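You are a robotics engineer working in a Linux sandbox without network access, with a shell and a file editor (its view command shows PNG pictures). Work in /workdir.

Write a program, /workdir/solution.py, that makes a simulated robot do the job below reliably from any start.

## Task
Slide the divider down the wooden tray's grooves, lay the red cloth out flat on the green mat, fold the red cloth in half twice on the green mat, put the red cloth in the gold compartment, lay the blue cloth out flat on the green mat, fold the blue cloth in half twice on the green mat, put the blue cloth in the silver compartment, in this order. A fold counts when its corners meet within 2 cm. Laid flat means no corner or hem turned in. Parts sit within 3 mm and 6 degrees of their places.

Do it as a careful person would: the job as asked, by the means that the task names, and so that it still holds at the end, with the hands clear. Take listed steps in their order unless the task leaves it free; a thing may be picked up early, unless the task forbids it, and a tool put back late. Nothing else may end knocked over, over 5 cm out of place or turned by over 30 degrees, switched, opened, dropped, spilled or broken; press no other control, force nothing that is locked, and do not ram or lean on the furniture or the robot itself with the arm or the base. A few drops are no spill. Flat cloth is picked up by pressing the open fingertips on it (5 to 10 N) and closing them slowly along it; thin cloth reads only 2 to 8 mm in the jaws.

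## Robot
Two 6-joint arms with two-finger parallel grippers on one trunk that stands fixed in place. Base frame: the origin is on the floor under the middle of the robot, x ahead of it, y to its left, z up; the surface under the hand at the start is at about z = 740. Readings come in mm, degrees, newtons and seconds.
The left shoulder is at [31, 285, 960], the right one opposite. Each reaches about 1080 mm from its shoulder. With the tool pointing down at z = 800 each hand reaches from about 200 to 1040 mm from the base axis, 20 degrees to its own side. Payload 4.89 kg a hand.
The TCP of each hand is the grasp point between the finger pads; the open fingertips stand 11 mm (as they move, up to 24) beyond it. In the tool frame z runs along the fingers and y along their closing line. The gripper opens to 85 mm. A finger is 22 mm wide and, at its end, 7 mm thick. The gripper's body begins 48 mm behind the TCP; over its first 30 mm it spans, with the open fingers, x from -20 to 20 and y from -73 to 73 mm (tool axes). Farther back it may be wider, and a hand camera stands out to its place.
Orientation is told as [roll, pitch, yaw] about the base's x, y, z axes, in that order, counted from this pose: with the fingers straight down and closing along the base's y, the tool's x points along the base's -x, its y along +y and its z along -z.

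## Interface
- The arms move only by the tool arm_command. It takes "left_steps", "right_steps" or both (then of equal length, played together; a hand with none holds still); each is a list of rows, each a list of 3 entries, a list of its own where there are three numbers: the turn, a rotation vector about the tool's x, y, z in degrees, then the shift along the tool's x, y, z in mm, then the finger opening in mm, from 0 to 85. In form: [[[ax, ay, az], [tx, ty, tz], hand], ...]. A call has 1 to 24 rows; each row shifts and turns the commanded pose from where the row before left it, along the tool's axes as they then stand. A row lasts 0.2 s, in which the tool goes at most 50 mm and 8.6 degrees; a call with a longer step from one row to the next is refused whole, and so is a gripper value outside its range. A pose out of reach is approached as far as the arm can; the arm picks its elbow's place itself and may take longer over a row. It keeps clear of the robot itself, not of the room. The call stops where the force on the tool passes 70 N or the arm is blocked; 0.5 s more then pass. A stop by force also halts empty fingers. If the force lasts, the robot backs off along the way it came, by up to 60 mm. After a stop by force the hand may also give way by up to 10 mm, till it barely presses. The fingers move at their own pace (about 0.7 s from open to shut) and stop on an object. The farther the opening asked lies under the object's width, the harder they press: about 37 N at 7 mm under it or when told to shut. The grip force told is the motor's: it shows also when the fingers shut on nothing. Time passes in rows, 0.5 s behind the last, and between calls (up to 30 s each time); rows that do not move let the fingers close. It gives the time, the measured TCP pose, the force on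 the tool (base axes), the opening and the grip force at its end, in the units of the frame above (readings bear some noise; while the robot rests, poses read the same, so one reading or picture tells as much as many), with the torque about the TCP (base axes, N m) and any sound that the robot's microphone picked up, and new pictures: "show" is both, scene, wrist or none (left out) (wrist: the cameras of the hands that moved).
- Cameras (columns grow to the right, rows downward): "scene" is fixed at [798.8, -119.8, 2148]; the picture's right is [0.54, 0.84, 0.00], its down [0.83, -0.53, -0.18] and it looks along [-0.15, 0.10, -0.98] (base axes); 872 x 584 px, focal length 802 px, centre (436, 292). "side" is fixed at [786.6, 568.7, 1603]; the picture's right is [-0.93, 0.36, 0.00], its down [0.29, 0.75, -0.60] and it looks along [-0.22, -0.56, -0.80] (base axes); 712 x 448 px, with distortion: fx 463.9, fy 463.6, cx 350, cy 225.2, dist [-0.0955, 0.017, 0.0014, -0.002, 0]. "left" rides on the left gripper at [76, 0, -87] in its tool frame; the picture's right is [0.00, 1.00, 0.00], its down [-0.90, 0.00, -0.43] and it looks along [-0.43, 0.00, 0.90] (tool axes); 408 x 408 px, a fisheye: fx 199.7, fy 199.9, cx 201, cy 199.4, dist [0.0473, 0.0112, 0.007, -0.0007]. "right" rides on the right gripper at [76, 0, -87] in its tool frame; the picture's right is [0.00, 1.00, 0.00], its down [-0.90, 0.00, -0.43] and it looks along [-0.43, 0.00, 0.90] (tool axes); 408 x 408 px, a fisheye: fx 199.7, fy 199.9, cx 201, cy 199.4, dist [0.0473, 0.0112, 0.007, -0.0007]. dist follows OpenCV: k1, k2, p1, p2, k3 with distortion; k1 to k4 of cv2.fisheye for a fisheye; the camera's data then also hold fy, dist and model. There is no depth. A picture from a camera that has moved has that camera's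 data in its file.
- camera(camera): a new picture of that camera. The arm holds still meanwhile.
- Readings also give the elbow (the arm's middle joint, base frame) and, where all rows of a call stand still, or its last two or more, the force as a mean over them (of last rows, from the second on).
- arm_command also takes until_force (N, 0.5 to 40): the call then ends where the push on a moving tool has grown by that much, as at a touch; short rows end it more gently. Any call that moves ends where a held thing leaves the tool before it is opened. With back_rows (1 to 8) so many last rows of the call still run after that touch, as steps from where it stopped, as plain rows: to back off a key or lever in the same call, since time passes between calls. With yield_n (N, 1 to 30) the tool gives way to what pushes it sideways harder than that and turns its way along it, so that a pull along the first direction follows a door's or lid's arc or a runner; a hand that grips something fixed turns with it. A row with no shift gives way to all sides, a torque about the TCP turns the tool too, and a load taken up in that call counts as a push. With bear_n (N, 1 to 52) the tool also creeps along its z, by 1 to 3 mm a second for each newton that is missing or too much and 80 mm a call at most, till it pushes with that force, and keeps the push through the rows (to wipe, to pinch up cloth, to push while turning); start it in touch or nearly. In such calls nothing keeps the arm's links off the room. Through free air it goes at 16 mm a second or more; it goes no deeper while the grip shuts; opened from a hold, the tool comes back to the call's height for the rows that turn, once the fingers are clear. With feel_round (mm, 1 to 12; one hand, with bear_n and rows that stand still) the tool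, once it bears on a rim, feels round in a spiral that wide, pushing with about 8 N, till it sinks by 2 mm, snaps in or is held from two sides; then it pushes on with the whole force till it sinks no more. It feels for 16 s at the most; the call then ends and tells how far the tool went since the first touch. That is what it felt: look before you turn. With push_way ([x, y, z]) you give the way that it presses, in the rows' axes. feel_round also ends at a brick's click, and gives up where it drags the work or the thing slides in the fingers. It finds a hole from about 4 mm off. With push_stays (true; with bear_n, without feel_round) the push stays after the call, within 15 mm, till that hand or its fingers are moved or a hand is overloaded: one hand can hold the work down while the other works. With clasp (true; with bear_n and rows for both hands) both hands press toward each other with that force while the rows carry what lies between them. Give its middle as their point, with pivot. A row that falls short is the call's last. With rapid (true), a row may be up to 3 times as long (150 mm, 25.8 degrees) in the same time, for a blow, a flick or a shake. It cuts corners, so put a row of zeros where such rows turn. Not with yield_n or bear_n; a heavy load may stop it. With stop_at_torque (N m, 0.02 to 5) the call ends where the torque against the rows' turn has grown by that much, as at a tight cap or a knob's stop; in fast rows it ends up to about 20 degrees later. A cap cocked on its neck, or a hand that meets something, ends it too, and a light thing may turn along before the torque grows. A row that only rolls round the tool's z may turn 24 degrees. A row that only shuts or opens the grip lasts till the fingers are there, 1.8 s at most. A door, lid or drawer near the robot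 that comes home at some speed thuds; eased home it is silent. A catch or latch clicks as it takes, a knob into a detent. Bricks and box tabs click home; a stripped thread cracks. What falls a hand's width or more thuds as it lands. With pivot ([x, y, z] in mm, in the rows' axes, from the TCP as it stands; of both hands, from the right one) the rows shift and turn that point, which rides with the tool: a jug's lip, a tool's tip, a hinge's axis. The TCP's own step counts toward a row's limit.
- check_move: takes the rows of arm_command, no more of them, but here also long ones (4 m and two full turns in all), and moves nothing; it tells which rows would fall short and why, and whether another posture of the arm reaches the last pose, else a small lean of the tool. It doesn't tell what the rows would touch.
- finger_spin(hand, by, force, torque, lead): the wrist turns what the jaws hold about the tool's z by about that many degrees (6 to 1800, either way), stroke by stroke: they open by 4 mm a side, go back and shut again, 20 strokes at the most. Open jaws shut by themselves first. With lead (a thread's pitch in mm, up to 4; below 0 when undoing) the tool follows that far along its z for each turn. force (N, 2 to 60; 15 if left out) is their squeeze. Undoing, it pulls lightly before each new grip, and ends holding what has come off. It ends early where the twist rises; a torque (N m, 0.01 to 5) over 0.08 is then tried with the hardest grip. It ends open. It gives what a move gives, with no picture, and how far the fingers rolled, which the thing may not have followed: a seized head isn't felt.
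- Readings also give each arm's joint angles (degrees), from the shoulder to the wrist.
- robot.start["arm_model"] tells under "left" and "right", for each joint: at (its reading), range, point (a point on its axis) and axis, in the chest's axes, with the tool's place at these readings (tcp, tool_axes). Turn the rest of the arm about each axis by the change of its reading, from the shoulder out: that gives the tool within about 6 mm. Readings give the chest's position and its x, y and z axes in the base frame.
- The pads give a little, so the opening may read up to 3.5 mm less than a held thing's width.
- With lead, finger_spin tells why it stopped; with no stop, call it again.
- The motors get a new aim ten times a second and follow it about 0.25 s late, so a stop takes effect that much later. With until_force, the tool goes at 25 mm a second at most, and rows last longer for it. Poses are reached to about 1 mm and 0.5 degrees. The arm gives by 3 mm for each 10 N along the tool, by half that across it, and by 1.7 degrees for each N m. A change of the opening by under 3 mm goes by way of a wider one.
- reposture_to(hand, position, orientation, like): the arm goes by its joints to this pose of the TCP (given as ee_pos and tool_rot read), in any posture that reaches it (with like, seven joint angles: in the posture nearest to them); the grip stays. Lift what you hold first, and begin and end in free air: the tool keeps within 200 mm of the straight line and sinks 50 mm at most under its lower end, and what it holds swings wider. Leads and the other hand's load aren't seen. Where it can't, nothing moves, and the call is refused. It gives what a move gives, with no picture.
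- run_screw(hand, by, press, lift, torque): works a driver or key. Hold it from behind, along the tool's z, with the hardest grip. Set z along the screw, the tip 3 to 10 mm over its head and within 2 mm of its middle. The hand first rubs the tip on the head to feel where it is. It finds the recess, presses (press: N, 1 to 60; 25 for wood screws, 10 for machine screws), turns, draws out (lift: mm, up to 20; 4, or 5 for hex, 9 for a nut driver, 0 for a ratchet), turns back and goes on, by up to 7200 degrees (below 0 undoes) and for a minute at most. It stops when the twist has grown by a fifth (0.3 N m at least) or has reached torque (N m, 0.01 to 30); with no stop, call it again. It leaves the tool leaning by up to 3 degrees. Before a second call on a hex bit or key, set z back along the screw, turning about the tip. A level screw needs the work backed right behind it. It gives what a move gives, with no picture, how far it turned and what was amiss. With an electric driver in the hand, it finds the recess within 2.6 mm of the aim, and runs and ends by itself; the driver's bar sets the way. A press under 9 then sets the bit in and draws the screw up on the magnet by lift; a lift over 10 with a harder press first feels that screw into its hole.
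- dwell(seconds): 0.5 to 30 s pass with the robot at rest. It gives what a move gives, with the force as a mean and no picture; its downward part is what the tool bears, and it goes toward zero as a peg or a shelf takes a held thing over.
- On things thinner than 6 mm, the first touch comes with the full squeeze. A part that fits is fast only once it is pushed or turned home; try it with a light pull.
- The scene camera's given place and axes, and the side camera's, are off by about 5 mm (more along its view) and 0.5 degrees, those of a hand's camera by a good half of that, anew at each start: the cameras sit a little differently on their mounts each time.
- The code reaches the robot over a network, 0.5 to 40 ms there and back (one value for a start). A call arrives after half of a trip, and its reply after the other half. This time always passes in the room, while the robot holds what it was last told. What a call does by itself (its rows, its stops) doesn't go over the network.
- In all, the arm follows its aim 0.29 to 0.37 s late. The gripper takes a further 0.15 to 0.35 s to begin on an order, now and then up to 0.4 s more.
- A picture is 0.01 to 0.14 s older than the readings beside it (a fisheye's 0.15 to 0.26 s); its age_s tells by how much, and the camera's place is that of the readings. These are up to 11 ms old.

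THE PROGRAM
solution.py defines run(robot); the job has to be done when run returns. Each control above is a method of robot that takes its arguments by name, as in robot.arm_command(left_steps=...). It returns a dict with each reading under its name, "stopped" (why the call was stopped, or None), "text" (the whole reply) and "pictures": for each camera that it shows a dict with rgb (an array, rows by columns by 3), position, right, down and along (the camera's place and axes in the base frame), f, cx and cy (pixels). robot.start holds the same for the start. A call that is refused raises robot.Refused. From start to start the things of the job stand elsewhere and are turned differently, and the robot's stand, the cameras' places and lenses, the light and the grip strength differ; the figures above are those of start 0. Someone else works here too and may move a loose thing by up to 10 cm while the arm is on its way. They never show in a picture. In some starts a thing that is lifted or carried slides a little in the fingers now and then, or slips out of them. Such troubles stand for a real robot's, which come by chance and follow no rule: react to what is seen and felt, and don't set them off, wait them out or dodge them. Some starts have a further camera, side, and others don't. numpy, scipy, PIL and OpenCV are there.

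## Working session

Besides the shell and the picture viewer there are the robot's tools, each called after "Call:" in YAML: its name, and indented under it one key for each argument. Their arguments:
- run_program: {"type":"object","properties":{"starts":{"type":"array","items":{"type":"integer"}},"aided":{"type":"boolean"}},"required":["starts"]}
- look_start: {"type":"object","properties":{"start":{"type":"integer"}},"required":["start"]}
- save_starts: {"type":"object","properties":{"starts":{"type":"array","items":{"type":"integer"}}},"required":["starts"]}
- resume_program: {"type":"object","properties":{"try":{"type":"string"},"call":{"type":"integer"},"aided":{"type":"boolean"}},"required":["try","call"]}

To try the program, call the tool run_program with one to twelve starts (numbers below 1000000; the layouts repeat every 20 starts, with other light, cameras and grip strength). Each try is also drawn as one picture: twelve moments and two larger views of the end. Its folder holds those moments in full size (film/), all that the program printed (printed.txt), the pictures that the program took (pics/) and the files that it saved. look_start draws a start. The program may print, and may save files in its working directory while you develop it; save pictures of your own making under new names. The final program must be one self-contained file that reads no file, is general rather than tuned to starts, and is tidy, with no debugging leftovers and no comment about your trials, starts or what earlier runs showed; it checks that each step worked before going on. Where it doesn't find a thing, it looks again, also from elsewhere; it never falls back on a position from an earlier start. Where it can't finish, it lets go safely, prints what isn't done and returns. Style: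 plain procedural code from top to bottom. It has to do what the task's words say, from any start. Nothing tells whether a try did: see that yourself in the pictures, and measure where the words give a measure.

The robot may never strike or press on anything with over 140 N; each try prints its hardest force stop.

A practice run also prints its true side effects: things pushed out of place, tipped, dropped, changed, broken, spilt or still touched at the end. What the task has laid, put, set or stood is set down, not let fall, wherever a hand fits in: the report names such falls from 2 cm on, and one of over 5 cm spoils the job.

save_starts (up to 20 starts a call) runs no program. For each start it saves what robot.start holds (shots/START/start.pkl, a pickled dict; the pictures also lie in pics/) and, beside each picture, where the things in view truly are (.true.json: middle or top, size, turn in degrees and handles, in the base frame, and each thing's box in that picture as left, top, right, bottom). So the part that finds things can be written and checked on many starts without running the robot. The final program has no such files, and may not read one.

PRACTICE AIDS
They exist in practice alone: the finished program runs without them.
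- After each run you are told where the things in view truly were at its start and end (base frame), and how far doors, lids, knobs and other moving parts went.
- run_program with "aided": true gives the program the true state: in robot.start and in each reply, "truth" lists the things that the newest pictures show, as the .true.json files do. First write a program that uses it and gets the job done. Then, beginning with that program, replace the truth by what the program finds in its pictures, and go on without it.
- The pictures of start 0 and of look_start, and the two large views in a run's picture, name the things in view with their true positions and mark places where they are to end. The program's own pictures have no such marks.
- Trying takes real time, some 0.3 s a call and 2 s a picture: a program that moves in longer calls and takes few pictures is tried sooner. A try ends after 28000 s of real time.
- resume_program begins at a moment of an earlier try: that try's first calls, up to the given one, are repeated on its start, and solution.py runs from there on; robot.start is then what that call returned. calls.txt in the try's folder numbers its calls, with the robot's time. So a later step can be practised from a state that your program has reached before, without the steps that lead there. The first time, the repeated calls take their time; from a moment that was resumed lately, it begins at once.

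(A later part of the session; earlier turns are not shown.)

View /workdir/pics/a.png

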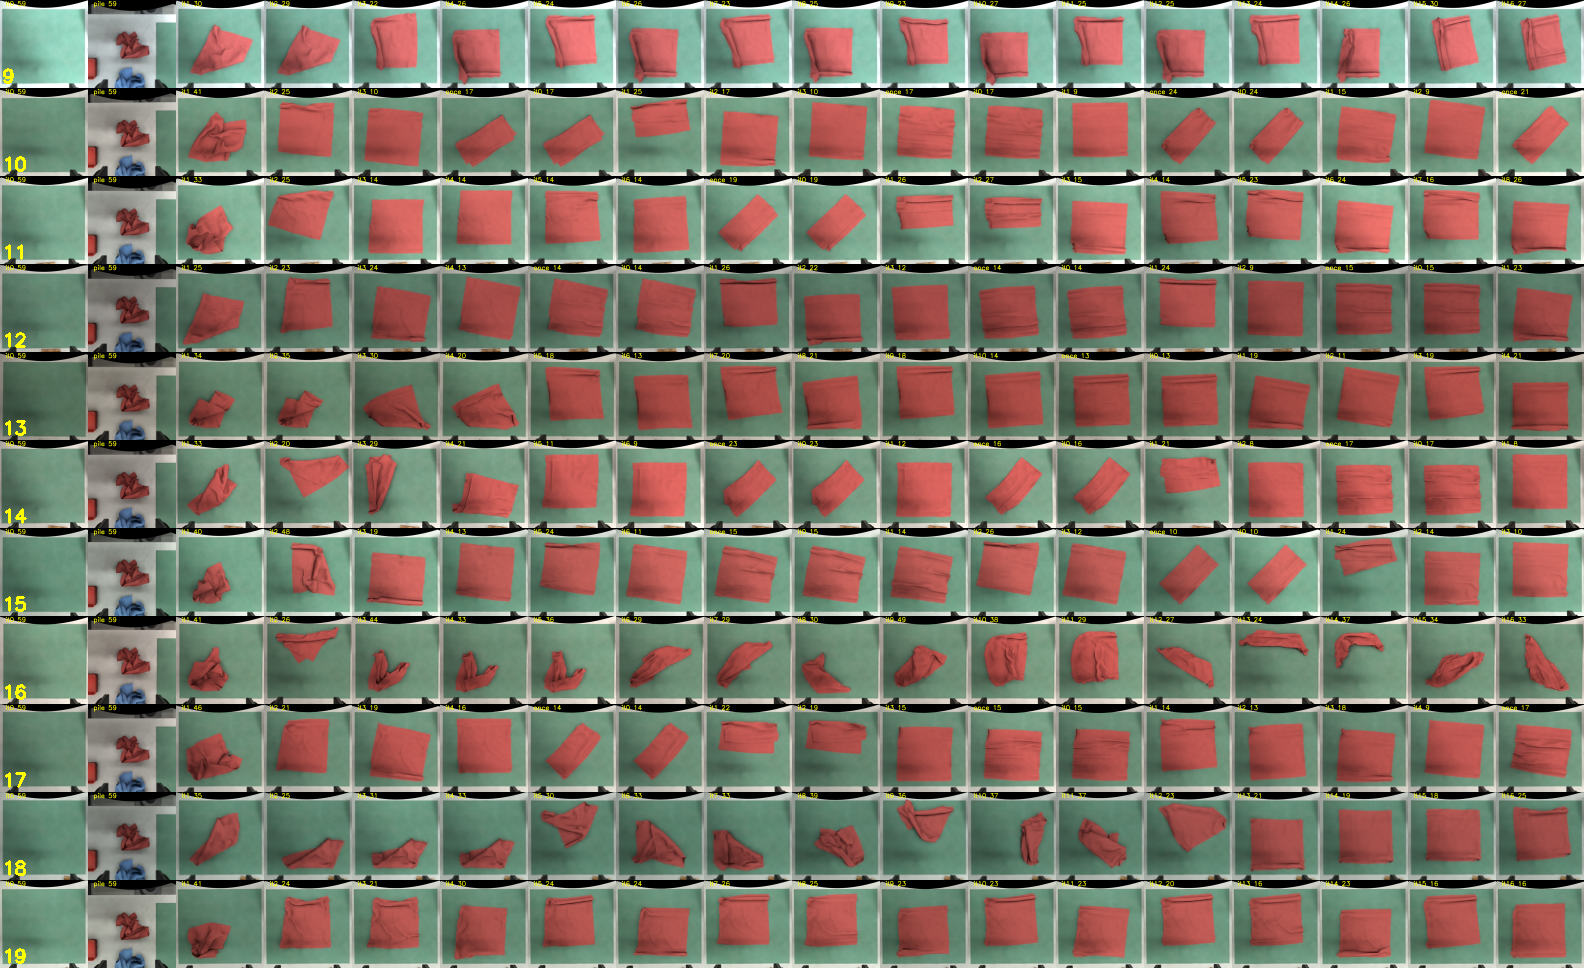

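```bash
cd /workdir; cat src/a_base.py; cat src/dbg.py; cat src/z_run.py
```

```text
import re

import cv2
import numpy as np
from scipy.ndimage import gaussian_filter1d
from scipy.spatial.transform import Rotation
import time, pickle, traceback  #dbg

HANDS = ('left', 'right')
SIDE = {'left': 1, 'right': -1}
FINGERS_DOWN = np.diag([-1.0, 1.0, -1.0])
TIP = 25.0                      # fingertips beyond the TCP, fingers nearly shut
HALF_FINGER = 11.0
CAMERA_PLACE = np.array([76.0, 0.0, -87.0])
CAMERA_TILT = 25.5
TABLE = 740.0                   # until it has been felt
AHEAD = np.array([650.0, 0.0])

state = {}


def log(*a):  #dbg
    with open('log.txt', 'a') as f:  #dbg
        print('%6.1f' % state['reply']['clock'], *[short(x) for x in a], file=f)  #dbg


# ---------------------------------------------------------------- geometry

def unit(v):
    return np.asarray(v, float) / np.linalg.norm(v)


def across(v):
    return np.array([-v[1], v[0]])


def at(xy, z):
    return np.array([xy[0], xy[1], z], float)


def heading(degrees):
    return np.array([np.cos(np.radians(degrees)), np.sin(np.radians(degrees))])


def angle_of(v):
    return np.degrees(np.arctan2(v[1], v[0]))


def wrap(degrees, period=360.0, middle=0.0):
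    return (degrees - middle + period / 2) % period - period / 2 + middle


def distance(a, b):
    return float(np.linalg.norm(np.asarray(a) - np.asarray(b)))


def tilted(axis, degrees):
    """Turn about a level axis."""
    return Rotation.from_rotvec(np.radians(degrees) * at(axis, 0)).as_matrix()


def yawed(degrees):
    return Rotation.from_euler('z', degrees, degrees=True).as_matrix()


def turned(v, degrees):
    return yawed(degrees)[:2, :2] @ v


def down(yaw):
    """Tool axes with the fingers pointing down."""
    return yawed(yaw) @ FINGERS_DOWN


def fit_line(points):
    """A point, the direction and the largest deviation of the best line."""
    middle = points.mean(0)
    way = np.linalg.svd(points - middle, full_matrices=False)[2][0]
    if way @ (points[-1] - points[0]) < 0:
        way = -way
    return middle, way, np.abs((points - middle) @ across(way)).max()


def crossing(a, b):
    return a[0] + np.linalg.solve(np.c_[a[1], -b[1]], b[0] - a[0])[0] * a[1]


def area(outline):
    x, y = outline.T
    return 0.5 * np.sum(x * np.roll(y, -1) - y * np.roll(x, -1))


def bounding_box(points):
    """Middle, direction of the long sides, length and width."""
    middle, (a, b), turn = cv2.minAreaRect(points.astype(np.float32))
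    return np.array(middle), heading(turn if a >= b else turn + 90), max(a, b), min(a, b)


# ---------------------------------------------------------------- moving

def measured(hand):
    reply = state['reply']
    turn = Rotation.from_euler('xyz', reply[hand + '_tool_rot'], degrees=True).as_matrix()
    return np.array(reply[hand + '_ee_pos'], float), turn @ FINGERS_DOWN


def place_of(hand):
    return state['aim'][hand][0]


def axes_of(hand):
    return state['aim'][hand][1]


def opening_of(hand):
    return state['reply'][hand + '_opening']


def fill_in(hand, way):
    """A waypoint is (place, axes, opening); None keeps the value before it."""
    last = (*state['aim'][hand], state['grip'][hand])
    full = [last]
    for point in way:
        last = tuple(old if new is None else new for old, new in zip(last, point))
        full.append(last)
    return full


def rows_needed(a, b, step):
    turn = np.degrees(Rotation.from_matrix(a[1].T @ b[1]).magnitude())
    return max(1, int(np.ceil(max(distance(a[0], b[0]) / step, turn / 8.4))))


def rows_between(a, b, count):
    axes = a[1]
    turn = Rotation.from_matrix(axes.T @ b[1]).as_rotvec() / count
    shift = (np.asarray(b[0], float) - a[0]) / count
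    rows = []
    for _ in range(count):
        rows.append([np.degrees(turn).tolist(), (axes.T @ shift).tolist(), float(b[2])])
        axes = axes @ Rotation.from_rotvec(turn).as_matrix()
    return rows


def move(ways, step=48.0, rest=0, **options):
    """Takes the hands together through their waypoints and returns why it stopped, or None."""
    full = {h: fill_in(h, list(way) + [(None, None, None)] * rest) for h, way in ways.items()}
    rows, legs = {h: [] for h in ways}, []
    for leg in range(len(next(iter(full.values()))) - 1):
        count = max(rows_needed(way[leg], way[leg + 1], step) for way in full.values())
        legs += [leg] * count
        for h, way in full.items():
            rows[h] += rows_between(way[leg], way[leg + 1], count)
    t0 = time.time()  #dbg
    for first in range(0, len(legs), 24):
        reply = state['reply'] = state['robot'].arm_command(
            **{h + '_steps': r[first:first + 24] for h, r in rows.items()}, **options)
        if reply['stopped'] or 'out of reach' in reply['text']:
            break
    if reply.get('truth'): state['truth'] = reply['truth']  #dbg
    extra = [l for l in reply['text'].splitlines() if not l.startswith(('left_', 'right_', 'chest', 'clock', 'left joints', 'right joints'))]  #dbg
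    log('move', len(legs), 'real %.0f' % (time.time() - t0), *['| %s e%s p%s r%s f%s o%s g%s' % (h[0], np.round(measured(h)[0] - full[h][-1][0]).astype(int).tolist(), np.round(reply[h + '_ee_pos'], 1).tolist(), np.round(reply[h + '_tool_rot']).astype(int).tolist(), np.round(reply[h + '_wrist_force']).astype(int).tolist(), reply[h + '_opening'], round(reply[h + '_gripper_force'])) for h in ways], *(['EXTRA'] + extra if extra else []))  #dbg
    row = re.search(r'stopped in row (\d+)', reply['text'])
    leg = legs[min(first + int(row.group(1)), len(legs)) - 1] if row else legs[-1]
    for h, way in full.items():
        place, axes, state['grip'][h] = way[leg + 1]
        if reply['stopped'] or 'out of reach' in reply['text']:
            place, axes = measured(h)
        elif 'bear_n' in options:
            place = measured(h)[0]
        state['aim'][h] = (np.asarray(place, float), axes)
    if reply['stopped'] and 'left the tool' in reply['text']:
        move({h: way[leg + 1:] for h, way in full.items()}, step, **options)
        return 'slipped'
    return reply['stopped'] or ('out of reach' if 'out of reach' in reply['text'] else None)


def shifted(hand, xy=(0, 0), z=0.0, opening=None):
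    return place_of(hand) + at(xy, z), None, opening


def parked(hand):
    return [520.0, 420.0 * SIDE[hand], 1000.0], down(-45 * SIDE[hand]), None


def other(hand):
    return 'right' if hand == 'left' else 'left'


def let_go():
    """Sets down whatever the hands hold, opens them and takes them clear."""
    holding = [h for h in HANDS if state['grip'][h] == 0 and opening_of(h) > 0.8]
    if holding:
        move({h: [(at(place_of(h), state['z'] + TIP + 15), None, None)] for h in holding}, step=5, until_force=5)
        move({h: [(None, None, 20)] for h in holding}, rest=1)
    move({h: [(at(place_of(h), max(place_of(h)[2], state['z'] + 200)), None, None), parked(h)] for h in HANDS})


# ---------------------------------------------------------------- pictures

def project(picture, points):
    d = np.asarray(points, float) - picture['position']
    x, y, z = d @ picture['right'], d @ picture['down'], d @ picture['along']
    if picture.get('model') == 'fisheye':
        r = np.maximum(np.hypot(x, y), 1e-9)
        t = np.arctan2(r, z)
        k = picture['dist']
        scale = t * (1 + k[0] * t**2 + k[1] * t**4 + k[2] * t**6 + k[3] * t**8) / r
    else:
        scale = 1 / z
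    u = picture['cx'] + picture['f'] * x * scale
    v = picture['cy'] + picture.get('fy', picture['f']) * y * scale
    return np.stack([u, v], -1)


def sample(picture, points):
    """The picture's colours at a grid of points in the base frame."""
    uv = project(picture, points).astype(np.float32)
    return cv2.remap(picture['rgb'], uv[..., 0], uv[..., 1], cv2.INTER_CUBIC).astype(np.float32)


def plane_view(picture, middle, way, along, aside, height):
    """A level plane this high over the mat, with rows along way and columns across it."""
    xy = middle + along[:, None, None] * way + aside[None, :, None] * across(way)
    return sample(picture, np.dstack([xy, np.full(xy.shape[:2], state['z'] + height)]))


def top_view(picture, middle, half, height):
    """1 mm a pixel, rows along x and columns along y."""
    steps = np.arange(-half, half + 1.0)
    return plane_view(picture, middle, heading(0), steps, steps, height)


def outlines(mask, middle, least):
    """Outlines of the patches in a top view, anticlockwise in steps of 1 mm."""
    mask = cv2.morphologyEx(mask.astype(np.uint8), cv2.MORPH_OPEN, np.ones((3, 3), np.uint8))
    found = []
    for contour in cv2.findContours(mask, cv2.RETR_EXTERNAL, cv2.CHAIN_APPROX_NONE)[0]:
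        if cv2.contourArea(contour) < least:
            continue
        points = contour[:, 0, ::-1] - len(mask) // 2 + np.asarray(middle, float)
        points = gaussian_filter1d(points if area(points) > 0 else points[::-1], 1.2, axis=0, mode='wrap')
        points = np.vstack([points, points[:1]])
        run = np.r_[0, np.cumsum(np.linalg.norm(np.diff(points, axis=0), axis=1))]
        steps = np.arange(0, run[-1])
        found.append(np.c_[np.interp(steps, run, points[:, 0]), np.interp(steps, run, points[:, 1])])
    return found


def coloured(picture, view, colour):
    """Where a view shows this colour."""
    r, g, b = cv2.split(cv2.GaussianBlur(view, (0, 0), 0.8) * picture['balance'])
    total = r + g + b + 25
    if colour == 'red':
        return (r - np.maximum(g, b) > 0.13 * total) & (g - b < 0.25 * (r - g))
    if colour == 'blue':
        return (b - g > 0.035 * total) & (b - r > 0.11 * total)
    if colour == 'green':
        return (g - b > 0.015 * total) & (g - r > 0.07 * total)
    return (r - b > np.maximum(0.06 * total, 11)) & (g - b > 0.25 * (r - g)) & (r - g > 0.015 * total)


def tool_frame(picture):
    sin, cos = np.sin(np.radians(CAMERA_TILT)), np.cos(np.radians(CAMERA_TILT))
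    x = -cos * picture['down'] - sin * picture['along']
    z = -sin * picture['down'] + cos * picture['along']
    axes = np.column_stack([x, picture['right'], z])
    return picture['position'] - axes @ CAMERA_PLACE, axes


def snap(camera):
    reply = state['robot'].camera(camera=camera)
    if reply.get('truth'): state['truth'] = reply['truth']  #dbg
    picture = dict(reply['pictures'][camera])
    for key in ('position', 'right', 'down', 'along'):
        picture[key] = np.array(picture[key], float)
    pixels = picture['rgb'].reshape(-1, 3).astype(np.float32)
    bright = pixels.max(1)
    pale = pixels[(bright > 80) & (bright < 250) & (bright - pixels.min(1) < 0.22 * bright)]
    white = np.median(pale, 0) if len(pale) > 500 else np.ones(3)
    picture['balance'] = (white.mean() / white).astype(np.float32)
    if camera in state['mount']:
        picture['position'] += tool_frame(picture)[1] @ state['mount'][camera]
    return picture


def view_from(hand, xy, height, yaw=0.0):
    move({hand: [(at(xy, state['z'] + height), down(yaw), 85)], other(hand): [parked(other(hand))]}, rest=2)
    return snap(hand)


def search(finder, *what):
    """Looks over the table from one place after another until the finder has an answer."""
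    for hand, y in (('left', 0), ('right', -200), ('left', 250), ('scene', 0)):
        if hand == 'scene':
            move({h: [parked(h)] for h in HANDS})
        picture = snap(hand) if hand == 'scene' else view_from(hand, AHEAD + [45, y], 350)
        found = finder(picture, *what)
        save(picture, 'search_' + finder.__name__)  #dbg
        log('SEARCH', finder.__name__, hand, y, found if found is None or len(found) < 5 else found.mean(0))  #dbg
        if found is not None:
            return found
    return None


def mount_error(picture):
    """How far a hand camera sits off its given place, judged by where it sees the open fingertips."""
    place, axes = tool_frame(picture)
    steps = np.arange(-12, 12.1, 0.2)
    normals, offsets = [], []
    for sign in (1, -1):
        tip = np.array([9.1, sign * 46.0, 9.6])
        y, z = np.meshgrid(tip[1] + steps, tip[2] + steps)
        grey = sample(picture, place + np.stack([np.full_like(y, tip[0]), y, z], -1) @ axes.T)[..., 1]
        finger, ground = np.percentile(grey[:30], 15), np.median(grey[-10:])
        dark = grey < 0.4 * finger + 0.6 * ground
        wide = np.nonzero(dark.sum(1) > 17)[0]
        if ground < finger + 25 or not len(wide) or not 20 < wide.max() < len(steps) - 12:
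            return None
        seen = tip + [0, steps[dark[wide.max() - 8]].mean(), steps[wide.max()]]
        ray = unit(seen - CAMERA_PLACE)
        normals.append(np.eye(3) - np.outer(ray, ray))
        offsets.append(normals[-1] @ (tip - CAMERA_PLACE))
    error = np.linalg.lstsq(np.vstack(normals), np.concatenate(offsets), rcond=None)[0]
    return error if np.linalg.norm(error) < 10 else None


def calibrate(hand):
    """Holds the open fingers over the plain mat to find the hand camera's true place."""
    for yaw in (-45, -90, 0):
        error = mount_error(view_from(hand, state['mat'], 110, yaw * SIDE[hand]))
        log('MOUNT', hand, error)  #dbg
        if error is not None:
            state['mount'][hand] = error
            return


def begin(robot):
    state.update(robot=robot, reply=robot.start, z=TABLE, mount={}, missed=[])
    state['aim'] = {h: measured(h) for h in HANDS}
    state['grip'] = {h: 85.0 for h in HANDS}
    state['truth'] = robot.start.get('truth') or []  #dbg


IDS = {(530.2, 182.0): 0, (530.0, 182.6): 1, (558.9, 203.3): 2, (680.9, 247.4): 3, (683.3, 234.6): 4, (526.0, 194.1): 5, (579.3, 181.5): 6, (397.5, 591.0): 7, (559.1, 234.7): 8, (583.7, 130.8): 9, (514.0, 223.3): 10, (542.5, 141.5): 11}  #dbg
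def which(robot):  #dbg
    p = robot.start['left_ee_pos']  #dbg
    return IDS[min(IDS, key=lambda k: abs(k[0] - p[0]) + abs(k[1] - p[1]))]  #dbg
def truth(name):  #dbg
    return next((t for t in state['truth'] if t['name'] == name), None)  #dbg
def keep(picture, xy, colour, outline, tag, marks=()):  #dbg
    n = state['n'] = state.get('n', 0) + 1  #dbg
    t = truth(colour + ' cloth')  #dbg
    pickle.dump(dict(pic=picture, xy=xy, colour=colour, truth=t, tag=tag), open('v%02d.pkl' % n, 'wb'))  #dbg
    im = top_view(picture, xy, 280, 2)[:, :, ::-1].astype(np.uint8).copy()  #dbg
    for q in marks:  #dbg
        cv2.circle(im, tuple(int(v) for v in (q - xy + 280)[::-1]), 6, (0, 255, 255), 1)  #dbg
    cv2.putText(im, '%s %s' % (tag, '%.0f' % (t['top_z'] - 741) if t else ''), (100, 92), 0, 1.0, (0, 255, 255), 2)  #dbg
    cv2.imwrite('v%02d.png' % n, im)  #dbg
    log('LOOK', n, tag, *(['area', area(outline), 'box', np.array(bounding_box(outline)[2:]), 'mid', bounding_box(outline)[0]] if outline is not None else []), *(['top', t['top_z']] if t else []))  #dbg
def film(hands, tag):  #dbg
    for h in hands:  #dbg
        pic = snap(h)  #dbg
        im = cv2.resize(pic['rgb'][140:270, 136:266, ::-1], (200, 200), interpolation=cv2.INTER_CUBIC)  #dbg
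        im = (255 * (im / 255.0) ** 0.7).astype(np.uint8)  #dbg
        cv2.putText(im, '%s %s %.1f' % (h[0], tag, opening_of(h)), (2, 12), 0, 0.45, (0, 255, 255), 1)  #dbg
        n = state['c'] = state.get('c', 0) + 1  #dbg
        cv2.imwrite('c%02d_%s_%s.png' % (n, tag, h), im)  #dbg
def short(x):  #dbg
    if isinstance(x, (tuple, list)): return [short(y) for y in x]  #dbg
    return np.round(x, 3 if np.abs(x).max() <= 1 else 1).tolist() if isinstance(x, (np.ndarray, float, np.floating)) else x  #dbg
def save(picture, tag):  #dbg
    n = state['s'] = state.get('s', 0) + 1  #dbg
    pickle.dump(dict(pic=picture, z=state['z'], truth=state['truth']), open('s%02d_%s.pkl' % (n, tag), 'wb'))  #dbg
def variant(name, *choices):  #dbg
    if 'rng' not in state: state['rng'] = np.random.default_rng(int(abs(sum(state['robot'].start['left_ee_pos']) + sum(state['robot'].start['right_ee_pos'])) * 1000))  #dbg
    c = choices[state['rng'].integers(len(choices))]  #dbg
    log('VARIANT', name, c)  #dbg
    return c  #dbg
def budget():  #dbg
    if state['reply']['clock'] > BUDGET: raise RuntimeError('budget')  #dbg
BUDGET = 750  #dbg
def side_view(colour):  #dbg
    move({'left': [(at(state['mat'] + [75, 85], state['z'] + 45), down(-135), 85)], 'right': [parked('right')]}, rest=1)  #dbg
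    save(snap('left'), 'edge')  #dbg
    move({'left': [shifted('left', z=100)]})  #dbg


def get_ready():
    """Finds the mat and the tray, and checks the hand cameras."""
    state['mat'] = search(mat_in)
    if state['mat'] is None:
        return False
    for hand in ('right', 'left'):
        calibrate(hand)
    feel_mat()
    return locate_tray()


def run(robot):
    begin(robot)
    steps = [('finding the mat and the tray', get_ready, ()),
             ('sliding the divider down its grooves', fit_divider, ()),
             ('folding the red cloth and putting it in the gold compartment', pack, ('red', -1)),
             ('folding the blue cloth and putting it in the silver compartment', pack, ('blue', 1))]
    try:
        while steps and steps[0][1](*steps[0][2]):
            steps.pop(0)
    except robot.Refused as refusal:
        print('The robot refused a move:', refusal)
    except Exception:  #dbg
        log(traceback.format_exc())  #dbg
    let_go()
    for name, _, _ in steps:
        print('Not done:', name)
```

```bash
cd /workdir; cat src/b_cloth.py
```

```text
# ---------------------------------------------------------------- seeing cloth

CLOTH = 254.0                   # side of a cloth
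PINCH = 28.0                    # opening from which a ridge is gathered
MAT_HALF = 175.0


def nearest_patch(picture, colour, xy, half, height, within):
    patches = outlines(coloured(picture, top_view(picture, xy, half, height), colour), xy, 5000)
    patches = [patch for patch in patches if distance(patch.mean(0), xy) < within]
    return min(patches, key=lambda patch: distance(patch.mean(0), xy), default=None)


def cloth_in(picture, colour):
    outline = nearest_patch(picture, colour, state['mat'], 550, 15, 440)
    return None if outline is None else outline.mean(0)


def look_at_cloth(colour, xy, height=195.0, thickness=2.0, tag=''):
    """The outline of the cloth round xy, or None."""
    picture = view_from('left' if xy[1] > 150 else 'right', xy + [55, 0], height)
    outline = nearest_patch(picture, colour, xy, 280, thickness, 120)
    keep(picture, xy, colour, outline, tag)  #dbg
    return outline


def find_cloth(colour, tag=''):
    """The cloth's outline, on the mat or wherever else it lies; or None."""
    outline = look_at_cloth(colour, state['mat'], tag=tag)
    for _ in range(3):
        rough = search(cloth_in, colour) if outline is None else None
        if rough is None:
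            break
        outline = look_at_cloth(colour, rough, 170, tag='pile')
    return outline


def straight_run(outline, start, sign):
    """Index of the point up to which the outline runs straight on from a corner."""
    count = len(outline)
    length = 12
    while length < min(300, count // 2):
        part = outline[(start + sign * np.arange(3, length + 4)) % count]
        if np.abs((part - part[0]) @ across(unit(part[-1] - part[0]))).max() > 2.5 + 0.025 * length:
            break
        length += 4
    part = outline[(start + sign * np.arange(3, length)) % count]
    aside = across(unit(part[max(5, len(part) - 25)] - part[0]))
    reach = (part - part[0]) @ unit(part[-1] - part[0]) - 3 * np.abs((part - part[0]) @ aside)
    return (start + sign * (3 + np.argmax(reach))) % count


def find_corners(outline):
    """The outline's corners; the lower the doubt, the more one looks like a corner of the cloth itself."""
    count = len(outline)
    before, after = outline - np.roll(outline, 12, 0), np.roll(outline, -12, 0) - outline
    bend = wrap(angle_of(after.T) - angle_of(before.T))
    corners = []
    for i in range(count):
        if bend[i] < min(40, bend.max()) or bend[i] < bend[np.arange(i - 10, i + 11) % count].max():
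            continue
        a = fit_line(outline[np.arange(i - 26, i - 3) % count])
        b = fit_line(outline[np.arange(i + 4, i + 27) % count])
        inner = 180 - wrap(angle_of(b[1]) - angle_of(a[1]))
        tip = crossing(a, b) if 35 < inner < 145 else outline[i]
        blunt = distance(tip, outline[i])
        tip = tip if blunt <= 5 else outline[i]
        ends = [outline[straight_run(outline, i, sign)] for sign in (-1, 1)]
        shortest = min(distance(end, tip) for end in ends)
        doubt = (abs(inner - 90) / 12 + max(0, blunt - 2) / 1.5 + max(0, a[2] + b[2] - 1.2)
                 - min(shortest, 100) / 50)
        corners.append(dict(index=i, tip=tip, ends=ends, ways=[-a[1], b[1]], into=unit(b[1] - a[1]), doubt=doubt))
    return corners


def four_corners(outline):
    """Corners of a roughly four-sided outline, anticlockwise, and how far each side strays from straight."""
    middle, way, _, _ = bounding_box(outline)
    ends = [np.argmax((outline - middle) @ turned(way, 45 + 90 * k)) for k in range(4)]
    sides = [np.roll(outline, -a, 0)[:(b - a) % len(outline) + 1] for a, b in zip(ends, ends[1:] + ends[:1])]
    if min(len(side) for side in sides) < 50:
        return outline[ends], np.full(4, 99.0)
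    lines = [fit_line(side[6:-6]) for side in sides]
    corners = np.array([crossing(lines[k - 1], lines[k]) for k in range(4)])
    return corners, np.array([line[2] for line in lines])


def side_middles(corners):
    return (corners + np.roll(corners, -1, 0)) / 2


def measures(outline):
    """Width and length of a four-sided outline, its worst flaw and how far it is out of square, all in mm."""
    corners, strays = four_corners(outline)
    middles = side_middles(corners)
    width, length = sorted([distance(middles[0], middles[2]), distance(middles[1], middles[3])])
    blunt = [np.linalg.norm(outline - corner, axis=1).min() - 3 for corner in corners]
    askew = abs(distance(corners[0], corners[2]) - distance(corners[1], corners[3]))
    log('MEASURES', width, length, 'stray', strays, 'blunt', np.array(blunt) + 3, 'askew', askew)  #dbg
    return width, length, max(*strays, *blunt), askew


def is_flat(outline, leeway=0.0):
    width, _, flaw, askew = measures(outline)
    on_mat = np.abs(outline - state['mat']).max() < MAT_HALF
    return on_mat and flaw + max(0, CLOTH - 4 - width) < 5.5 + leeway and askew < 18


def is_halved(outline):
    width, length, flaw, askew = measures(outline)
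    return 116 < width < 132 and 243 < length < 264 and flaw < 7 and askew < 14


def is_quartered(outline):
    width, length, flaw, askew = measures(outline)
    return 108 < width and length < 138 and flaw < 9 and askew < 16


# ---------------------------------------------------------------- gripping cloth

def tip_pose(xy, height, axes, opening):
    """Waypoint with the fingertips this high over the mat."""
    return at(xy, state['z'] + height) - axes[:, 2] * TIP, axes, opening


def tip_of(hand):
    return (place_of(hand) + axes_of(hand)[:, 2] * TIP)[:2]


def bear(hands, force):
    return move({h: [(None, None, None)] * 2 for h in hands}, bear_n=force)


def lift_off(hands):
    move({h: [shifted(h, z=15), shifted(h, z=100)] for h in hands})


def touch(spots, opening, force):
    """Sets the fingertips down on spots, given as {hand: (xy, axes)}, and presses. True once they all bear."""
    if move({h: [tip_pose(xy - axes[:2, 2] * 60, 110, axes, opening)] for h, (xy, axes) in spots.items()}):
        return False
    if not move({h: [tip_pose(xy, height, axes, opening) for height in (45, 12, 4)] for h, (xy, axes) in spots.items()}):
        for _ in range(4):
            bear(spots, force)
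            if min(state['reply'][h + '_wrist_force'][2] for h in spots) > 0.5 * force:
                return True
    lift_off(spots)
    return False


def holds(hands):
    return all(opening_of(h) > 0.8 for h in hands)


def pinch(spots, opening, force=7, pinned=None):
    """Gathers a ridge of cloth between the fingers. With pinned, the finger on that side stays where it is."""
    if not touch(spots, opening, force):
        state['missed'] += [xy for xy, _ in spots.values()]
        log('PINCH', 'no touch')  #dbg
        return False
    stages = np.linspace(opening, 0, int(opening // 5) + 1)[1:]
    ways = {h: [] for h in spots}
    for h, way in ways.items():
        for stage in stages:
            if pinned is not None:
                way.append(shifted(h, pinned * (opening - stage) / 2))
            way.append((None, None, stage))
        way.append((None, None, 0))
    move(ways, bear_n=force)
    if max(opening_of(h) for h in spots) > 3.2:
        move({h: [shifted(h, z=3)] for h in spots}, rest=3)
        weak = [h for h in spots if opening_of(h) > 3.2 and state['reply'][h + '_gripper_force'] < 14]  #dbg
        if weak: move({h: [(None, None, 3.1), (None, None, 0)] for h in weak}, rest=2); log('REGRIP', [(opening_of(h), state['reply'][h + '_gripper_force']) for h in weak])  #dbg
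    log('PINCH', [opening_of(h) for h in spots])  #dbg
    if holds(spots):
        return True
    state['missed'] += [spots[h][0] for h in spots if not holds([h])]
    move({h: [(None, None, stage) for stage in (opening / 2, opening)] for h in spots}, bear_n=3)
    lift_off(spots)
    return False


def iron_out(hands, outward, opening, pull=0.0):
    """Lets go of a ridge by smoothing it down toward the hem, then draws the cloth on by pull."""
    bear(hands, 4)
    ways = {h: [shifted(h, outward * stage / 2, opening=stage) for stage in np.linspace(0, opening, 7)[1:]]
            + [shifted(h, outward * (opening / 2 + pull))] for h in hands}
    move(ways, step=7, rest=1, bear_n=4)
    lift_off(hands)


def misses_near(xy):
    return sum(distance(xy, spot) < 40 for spot in state['missed'])


def left_first(a, b):
    return (a, b) if a[1] > b[1] else (b, a)


def side_by_side(a, b, leans=None, tilt=0.0):
    """Spots for both hands, closing across the line from b to a and leaning apart where they are close."""
    along = unit(a - b)
    if leans is None:
        leans = [np.clip((135 - distance(a, b)) / 4, 0, 18)] * 2
    turn = angle_of(along) - 90
    return {h: (xy, tilted(along, tilt) @ tilted(across(along), lean * SIDE[h]) @ down(turn - 90 * SIDE[h]))
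            for h, xy, lean in zip(HANDS, (a, b), leans)}, turn


def carry(spots, stations, **options):
    """Moves both hands as a pair. A station is: middle, height, turn of the pair, span, tilt."""
    first_turn = angle_of(spots['left'][0] - spots['right'][0]) - 90
    ways = {h: [] for h in HANDS}
    for middle, height, turn, span, tilt in stations:
        along = heading(90 + turn)
        for h in HANDS:
            axes = tilted(along, tilt) @ yawed(turn - first_turn) @ spots[h][1]
            ways[h].append(tip_pose(middle + SIDE[h] * along * span / 2, height, axes, None))
    return move(ways, **options)


# ---------------------------------------------------------------- laying flat

def room_at(xy):
    """Distance from the tray's walls and its divider."""
    middle, way = state['tray']
    x, y = np.abs([(xy - middle) @ way, (xy - middle) @ across(way)])
    beyond = np.array([x, y]) - np.array(TRAY) / 2
    return np.linalg.norm(np.maximum(beyond, 0)) if beyond.max() > 0 else min(x, -beyond.max() - WALL)


def best_grip(outline, corners):
    """Where one hand should take the cloth, and the way into the cloth from there."""
    middle = outline.mean(0)
    grips = [(c['tip'] + c['into'] * (24 + 10 * min(misses_near(c['tip']), 3)), c['into'],
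              c['doubt'] - distance(c['tip'], middle) / 60 + 2 * misses_near(c['tip'])) for c in corners]
    grips += [(middle + (point - middle) * share, unit(middle - point), 9 + share + 2 * misses_near(point))
              for point in outline[::25] for share in (0.2, 0.6)]
    return min(grips, key=lambda grip: grip[2] + 5 * max(0, 50 - room_at(grip[0])))[:2]


def shake_out(xy, into):
    """Hangs the cloth from one point, shakes it and draws it out across the mat."""
    hand = 'left' if xy[1] > state['mat'][1] else 'right'
    misses = misses_near(xy)
    yaw = wrap(angle_of(into) + 90 * (1 + misses % 2), 180, -30 * SIDE[hand])
    opening = PINCH + 4 + (8 * min(misses, 3) if room_at(xy) > 70 else 0)
    move({hand: [tip_pose(xy, 140, down(yaw), opening)], other(hand): [parked(other(hand))]})
    if not pinch({hand: (xy, down(yaw))}, opening):
        return
    way = unit([1, SIDE[hand]])
    turn = wrap(angle_of(-way) - angle_of(into))
    if abs(yaw + turn + 30 * SIDE[hand]) > 130:
        turn -= 180 * np.sign(turn)
    start, end = state['mat'] - way * 205, state['mat'] + way * 160
    axes = down(yaw + turn)
    move({hand: [tip_pose(xy, 140, down(yaw), 0), tip_pose(xy, 300, down(yaw), 0),
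                 tip_pose((xy + start) / 2, 370, down(yaw + turn / 2), 0), tip_pose(start, 370, axes, 0)]})
    if holds([hand]):
        move({hand: [shifted(hand, z=40), shifted(hand, z=-30)] * 2 + [shifted(hand)]}, step=150, rapid=True)
        move({hand: [tip_pose(start + way * 40, 320, axes, 0), tip_pose(end - way * 30, 26, axes, 0),
                     tip_pose(end, 8, axes, 0)]}, step=40)
    if holds([hand]):
        iron_out([hand], way * 0, opening + 6)
    else:
        move({hand: [shifted(hand, z=60, opening=PINCH)]})
    state['missed'] = []


def best_hem(outline, corners):
    """The most promising piece of hem for two hands: its ends, the way into the cloth, and whether it is whole."""
    best, best_score = None, 0
    for corner in corners:
        for k in (0, 1):
            ends = [(corner['ends'][k], None)]
            ends += [(c['tip'], c) for c in corners if c is not corner and c['doubt'] < 2.5
                     and (c['index'] - corner['index']) * (2 * k - 1) % len(outline) < 1.2 * CLOTH]
            for end, second in ends:
                length = distance(end, corner['tip'])
                if corner['doubt'] > 1.5 or not 105 < length < 1.05 * CLOTH:
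                    continue
                along = unit(end - corner['tip'])
                turn = abs(wrap(angle_of(along) - 90, 180))
                if along @ corner['ways'][k] < 0.8 or (second and -along @ second['ways'][1 - k] < 0.8):
                    continue
                if turn > 72 or min(room_at(end), room_at(corner['tip'])) < 30:
                    continue
                whole = second is not None and length > 0.85 * CLOTH
                score = (length / 60 - corner['doubt'] + 3 * whole - max(0, turn - 55) / 20
                         + (0.5 - second['doubt'] if second else 0)
                         - 3.5 * (misses_near(end) + misses_near(corner['tip'])))
                if score > best_score:
                    inward = across(along) * (2 * k - 1)
                    best, best_score = (corner['tip'], end if second else end - along * 6, inward, whole), score
    return best


def lay_by_hem(a, b, inward, whole):
    """Hangs the cloth from a hem with both hands and draws it down onto the mat. Returns the way it was drawn."""
    a, b = left_first(a, b)
    along = unit(a - b)
    opening = PINCH + 7 * min(2, misses_near(a) + misses_near(b))
    inset = inward * (8 + opening / 2)
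    spots, turn = side_by_side(a + inset - along * 14, b + inset + along * 14)
    if not pinch(spots, opening):
        return None
    middle, span = (a + b) / 2 + inset, distance(a, b) - 29
    way = -turned(inward, -turn)
    hang = CLOTH - opening - 8
    end = state['mat'] + way * (CLOTH / 2 - opening - 8)
    start = end - way * (hang + 85)
    top = hang + (25 if whole else 75)
    carry(spots, [(middle, 40, turn, span, 0), (middle, 110, turn, span, 0),
                  ((middle + start) / 2, top, turn / 2, span, 0), (start, top, 0, span, 0)], rest=2)
    if distance(a, b) < CLOTH - 8 and holds(HANDS):
        carry(spots, [(start, top, 0, 1.25 * CLOTH, 0)], until_force=3)
        span = distance(tip_of('left'), tip_of('right')) - 4
        log('SPAN', span, 'from', distance(a, b) - 29)  #dbg
    carry(spots, [(start, hang + 18, 0, span, 0), (start + way * 45, hang - 5, 0, span, 0),
                  (end - way * 20, 45, 0, span, 0), (end + way * 8, 24, 0, span, 0)], step=35, rest=1)
    carry(spots, [(end - way * 8, 6, 0, span, 0)], step=10)
    iron_out(HANDS, way, opening, 26)
    state['missed'] = []
    return way


def smooth(outline, drawn):
    """Presses on the two corners that trailed and draws the cloth back, which rolls out the other hem."""
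    corners, strays = four_corners(outline)
    k = np.argmin(side_middles(corners) @ drawn)
    a, b = corners[k], corners[(k + 1) % 4]
    inward = across(unit(b - a))
    length = min(45, MAT_HALF - 8 - max(abs(corner[0] - state['mat'][0]) for corner in (a, b)))
    if area(outline) < 0.85 * CLOTH**2 or strays[[k - 1, k, k - 3]].max() > 8 or length < 20:
        return False
    log('SMOOTH', length)  #dbg
    a, b = left_first(a, b)
    along = unit(a - b)
    spots, _ = side_by_side(a + inward * 9 - along * 11, b + inward * 9 + along * 11)
    if touch(spots, 4, 5):
        move({h: [shifted(h, -inward * length + along * SIDE[h] * 1.5)] for h in HANDS}, step=8, rest=1, bear_n=5)
        lift_off(HANDS)
    return True


def lay_flat(colour):
    """Works the cloth until it lies flat on the mat; returns its outline, or None."""
    drawn = None
    state['missed'] = []
    for attempt in range(24):
        outline = find_cloth(colour, tag='it%d' % attempt)
        if outline is None or is_flat(outline, min(attempt / 5, 2.5)):
            return outline
        if drawn is not None and smooth(outline, drawn):
            drawn = None
            continue
        corners = find_corners(outline)
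        hem = best_hem(outline, corners) if distance(outline.mean(0), state['mat']) < 160 else None
        log('HEM', hem)  #dbg
        drawn = lay_by_hem(*hem) if hem else shake_out(*best_grip(outline, corners))
        budget()  #dbg
    return None


# ---------------------------------------------------------------- folding and putting away

def fold_over(spots, turn, opening, force, new_turn):
    """Lifts the cloth by the line between the hands so that both halves hang, and lays it down toward the robot."""
    if not pinch(spots, opening, force):
        return
    a, b = spots['left'][0], spots['right'][0]
    middle, span = (a + b) / 2, distance(a, b) - 1
    way = -heading(new_turn)
    hang = (CLOTH - opening) / 2
    end = state['mat'] + way * (CLOTH / 4 - opening / 2)
    start = end - way * (hang + 65)
    top = hang + 20
    carry(spots, [(middle, 40, turn, span, 0), (middle, top, turn, span, 0), (start, top, new_turn, span, 0)],
          step=35, rest=1)
    if new_turn == 0: film(HANDS, 'hung')  #dbg
    carry(spots, [(start + way * 35, hang - 3, new_turn, span, -8), (end - way * 30, 25, new_turn, span, -34),
                  (end, 11, new_turn, span, -38)], step=25, rest=1)
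    move({h: [(None, None, 14), (None, None, 14), shifted(h, way * 22, 8), shifted(h, way * 45, 40),
              shifted(h, way * 45, 110)] for h in HANDS})


def fold_once(outline):
    """Halves the cloth, leaving a narrow strip of the lower layer free for the next grip."""
    stagger = variant('stagger', 14, 17)
    middles = side_middles(four_corners(outline)[0])
    k = np.argmax(middles[:, 1])
    a, b = middles[k], middles[k - 2]
    along = unit(a - b)
    shift = -across(along) * stagger / 2
    spots, turn = side_by_side(a - along * 14 + shift, b + along * 14 + shift)
    fold_over(spots, turn, PINCH, 7, 45)


def fold_again(outline):
    """Halves it again: the left hand takes the lower layer by its free strip, the right hand the crease."""
    lean, inset = variant('hem', (0, -14), (6, -3), (11, 0))
    stagger = variant('stagger2', 4, 12, 20)
    opening = variant('opening2', 30, 38)
    middles = side_middles(four_corners(outline)[0])
    k = np.argmax(middles @ heading(45))
    along = unit(middles[k] - middles[k - 2])
    middle = (middles[k - 1] + middles[k - 3]) / 2 - across(along) * stagger / 2
    reach = (outline[np.abs((outline - middle) @ across(along)) < opening / 2 + 7] - middle) @ along
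    a = middle + along * (np.median(reach[reach > 0]) - inset - HALF_FINGER)
    b = middle + along * (np.median(reach[reach < 0]) + 2 + HALF_FINGER)
    spots, turn = side_by_side(a, b, (lean, 10 if lean < 5 else 8))
    fold_over(spots, turn, opening, 8, 0)


def compartment(side):
    """Middle of the gold (-1) or silver (1) compartment."""
    middle, way = state['tray']
    return middle + side * way * (TRAY[0] / 4 - 2)


def stow(outline, side):
    """Takes the packet by both ends of its crease and lays it in a compartment. False if it stays on the mat."""
    opening = variant('opening3', 26, 32)
    tilt = variant('tilt3', 0, -6)
    corners, _ = four_corners(outline)
    middles = side_middles(corners)
    k = np.argmin(middles[:, 0])
    inward = unit(middles[k - 2] - middles[k])
    depth = distance(middles[k], middles[k - 2])
    span = distance(middles[k - 1], middles[k - 3]) - 32
    middle = middles[k] + inward * (opening / 2 - 3)
    spots, turn = side_by_side(middle + across(inward) * span / 2, middle - across(inward) * span / 2, (9, 12), tilt)
    if not pinch(spots, opening, 8, inward):
        return False
    film(HANDS, 'packet')  #dbg
    middle, hang = middle + inward * opening / 2, depth - opening + 3
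    top = hang + RIM + 35
    carry(spots, [(middle + inward * 15, 40, turn, span, 0), (middle + inward * 55, hang + 20, turn, span, 0),
                  (middle + inward * 55, top, turn, span, 0)], step=30, rest=1)
    film(HANDS, 'hung')  #dbg
    goal, turn = state['mat'], 0
    if holds(HANDS):
        goal, turn = compartment(side), wrap(angle_of(state['tray'][1]), 90)
    ahead = heading(turn)
    start, end = goal + ahead * 52, goal + ahead * (depth / 2 + 2 - hang)
    carry(spots, [(start, top, turn, span, -22 - tilt)], step=30, rest=2)
    save(snap('left'), 'over')  #dbg
    carry(spots, [(start, hang + 18, turn, span, -20 - tilt), (end + ahead * 8, 30, turn, span, -6 - tilt / 2),
                  (end, FLOOR + 9, turn, span, 0)], step=18, rest=2)
    move({h: [shifted(h, -ahead * stage / 2, opening=stage) for stage in (6, 12, 18)] + [(None, None, None)] * 3
          + [shifted(h, -ahead * 12, 8), shifted(h, -ahead * 22, 28), shifted(h, -ahead * 22, 120)] for h in HANDS})
    return True


def is_stowed(colour, side):
    goal = compartment(side)
    outline = look_at_cloth(colour, goal, 140, FLOOR + 8, tag='stowed')
    return outline is not None and is_quartered(outline) and distance(bounding_box(outline)[0], goal) < 25


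def pack(colour, side):
    """Lays a cloth flat, folds it twice and puts it away; starts afresh whenever a step has gone wrong."""
    for _ in range(6):
        outline = lay_flat(colour)
        if outline is None:
            return False
        for fold, before, after, thickness in ((fold_once, is_flat, is_halved, 3),
                                               (fold_again, is_halved, is_quartered, 8)):
            for _ in range(3):
                fold(outline)
                outline = look_at_cloth(colour, state['mat'], 195 if fold is fold_once else 140, thickness, tag=fold.__name__[5:])
                if outline is None or not before(outline):
                    break
            if outline is None or not after(outline):
                break
        else:
            side_view(colour)  #dbg
            for _ in range(3):
                if stow(outline, side):
                    if is_stowed(colour, side):
                        return True
                    break
                outline = look_at_cloth(colour, state['mat'], 140, 8, tag='again')
                if outline is None or not is_quartered(outline):
                    break
    return False
```

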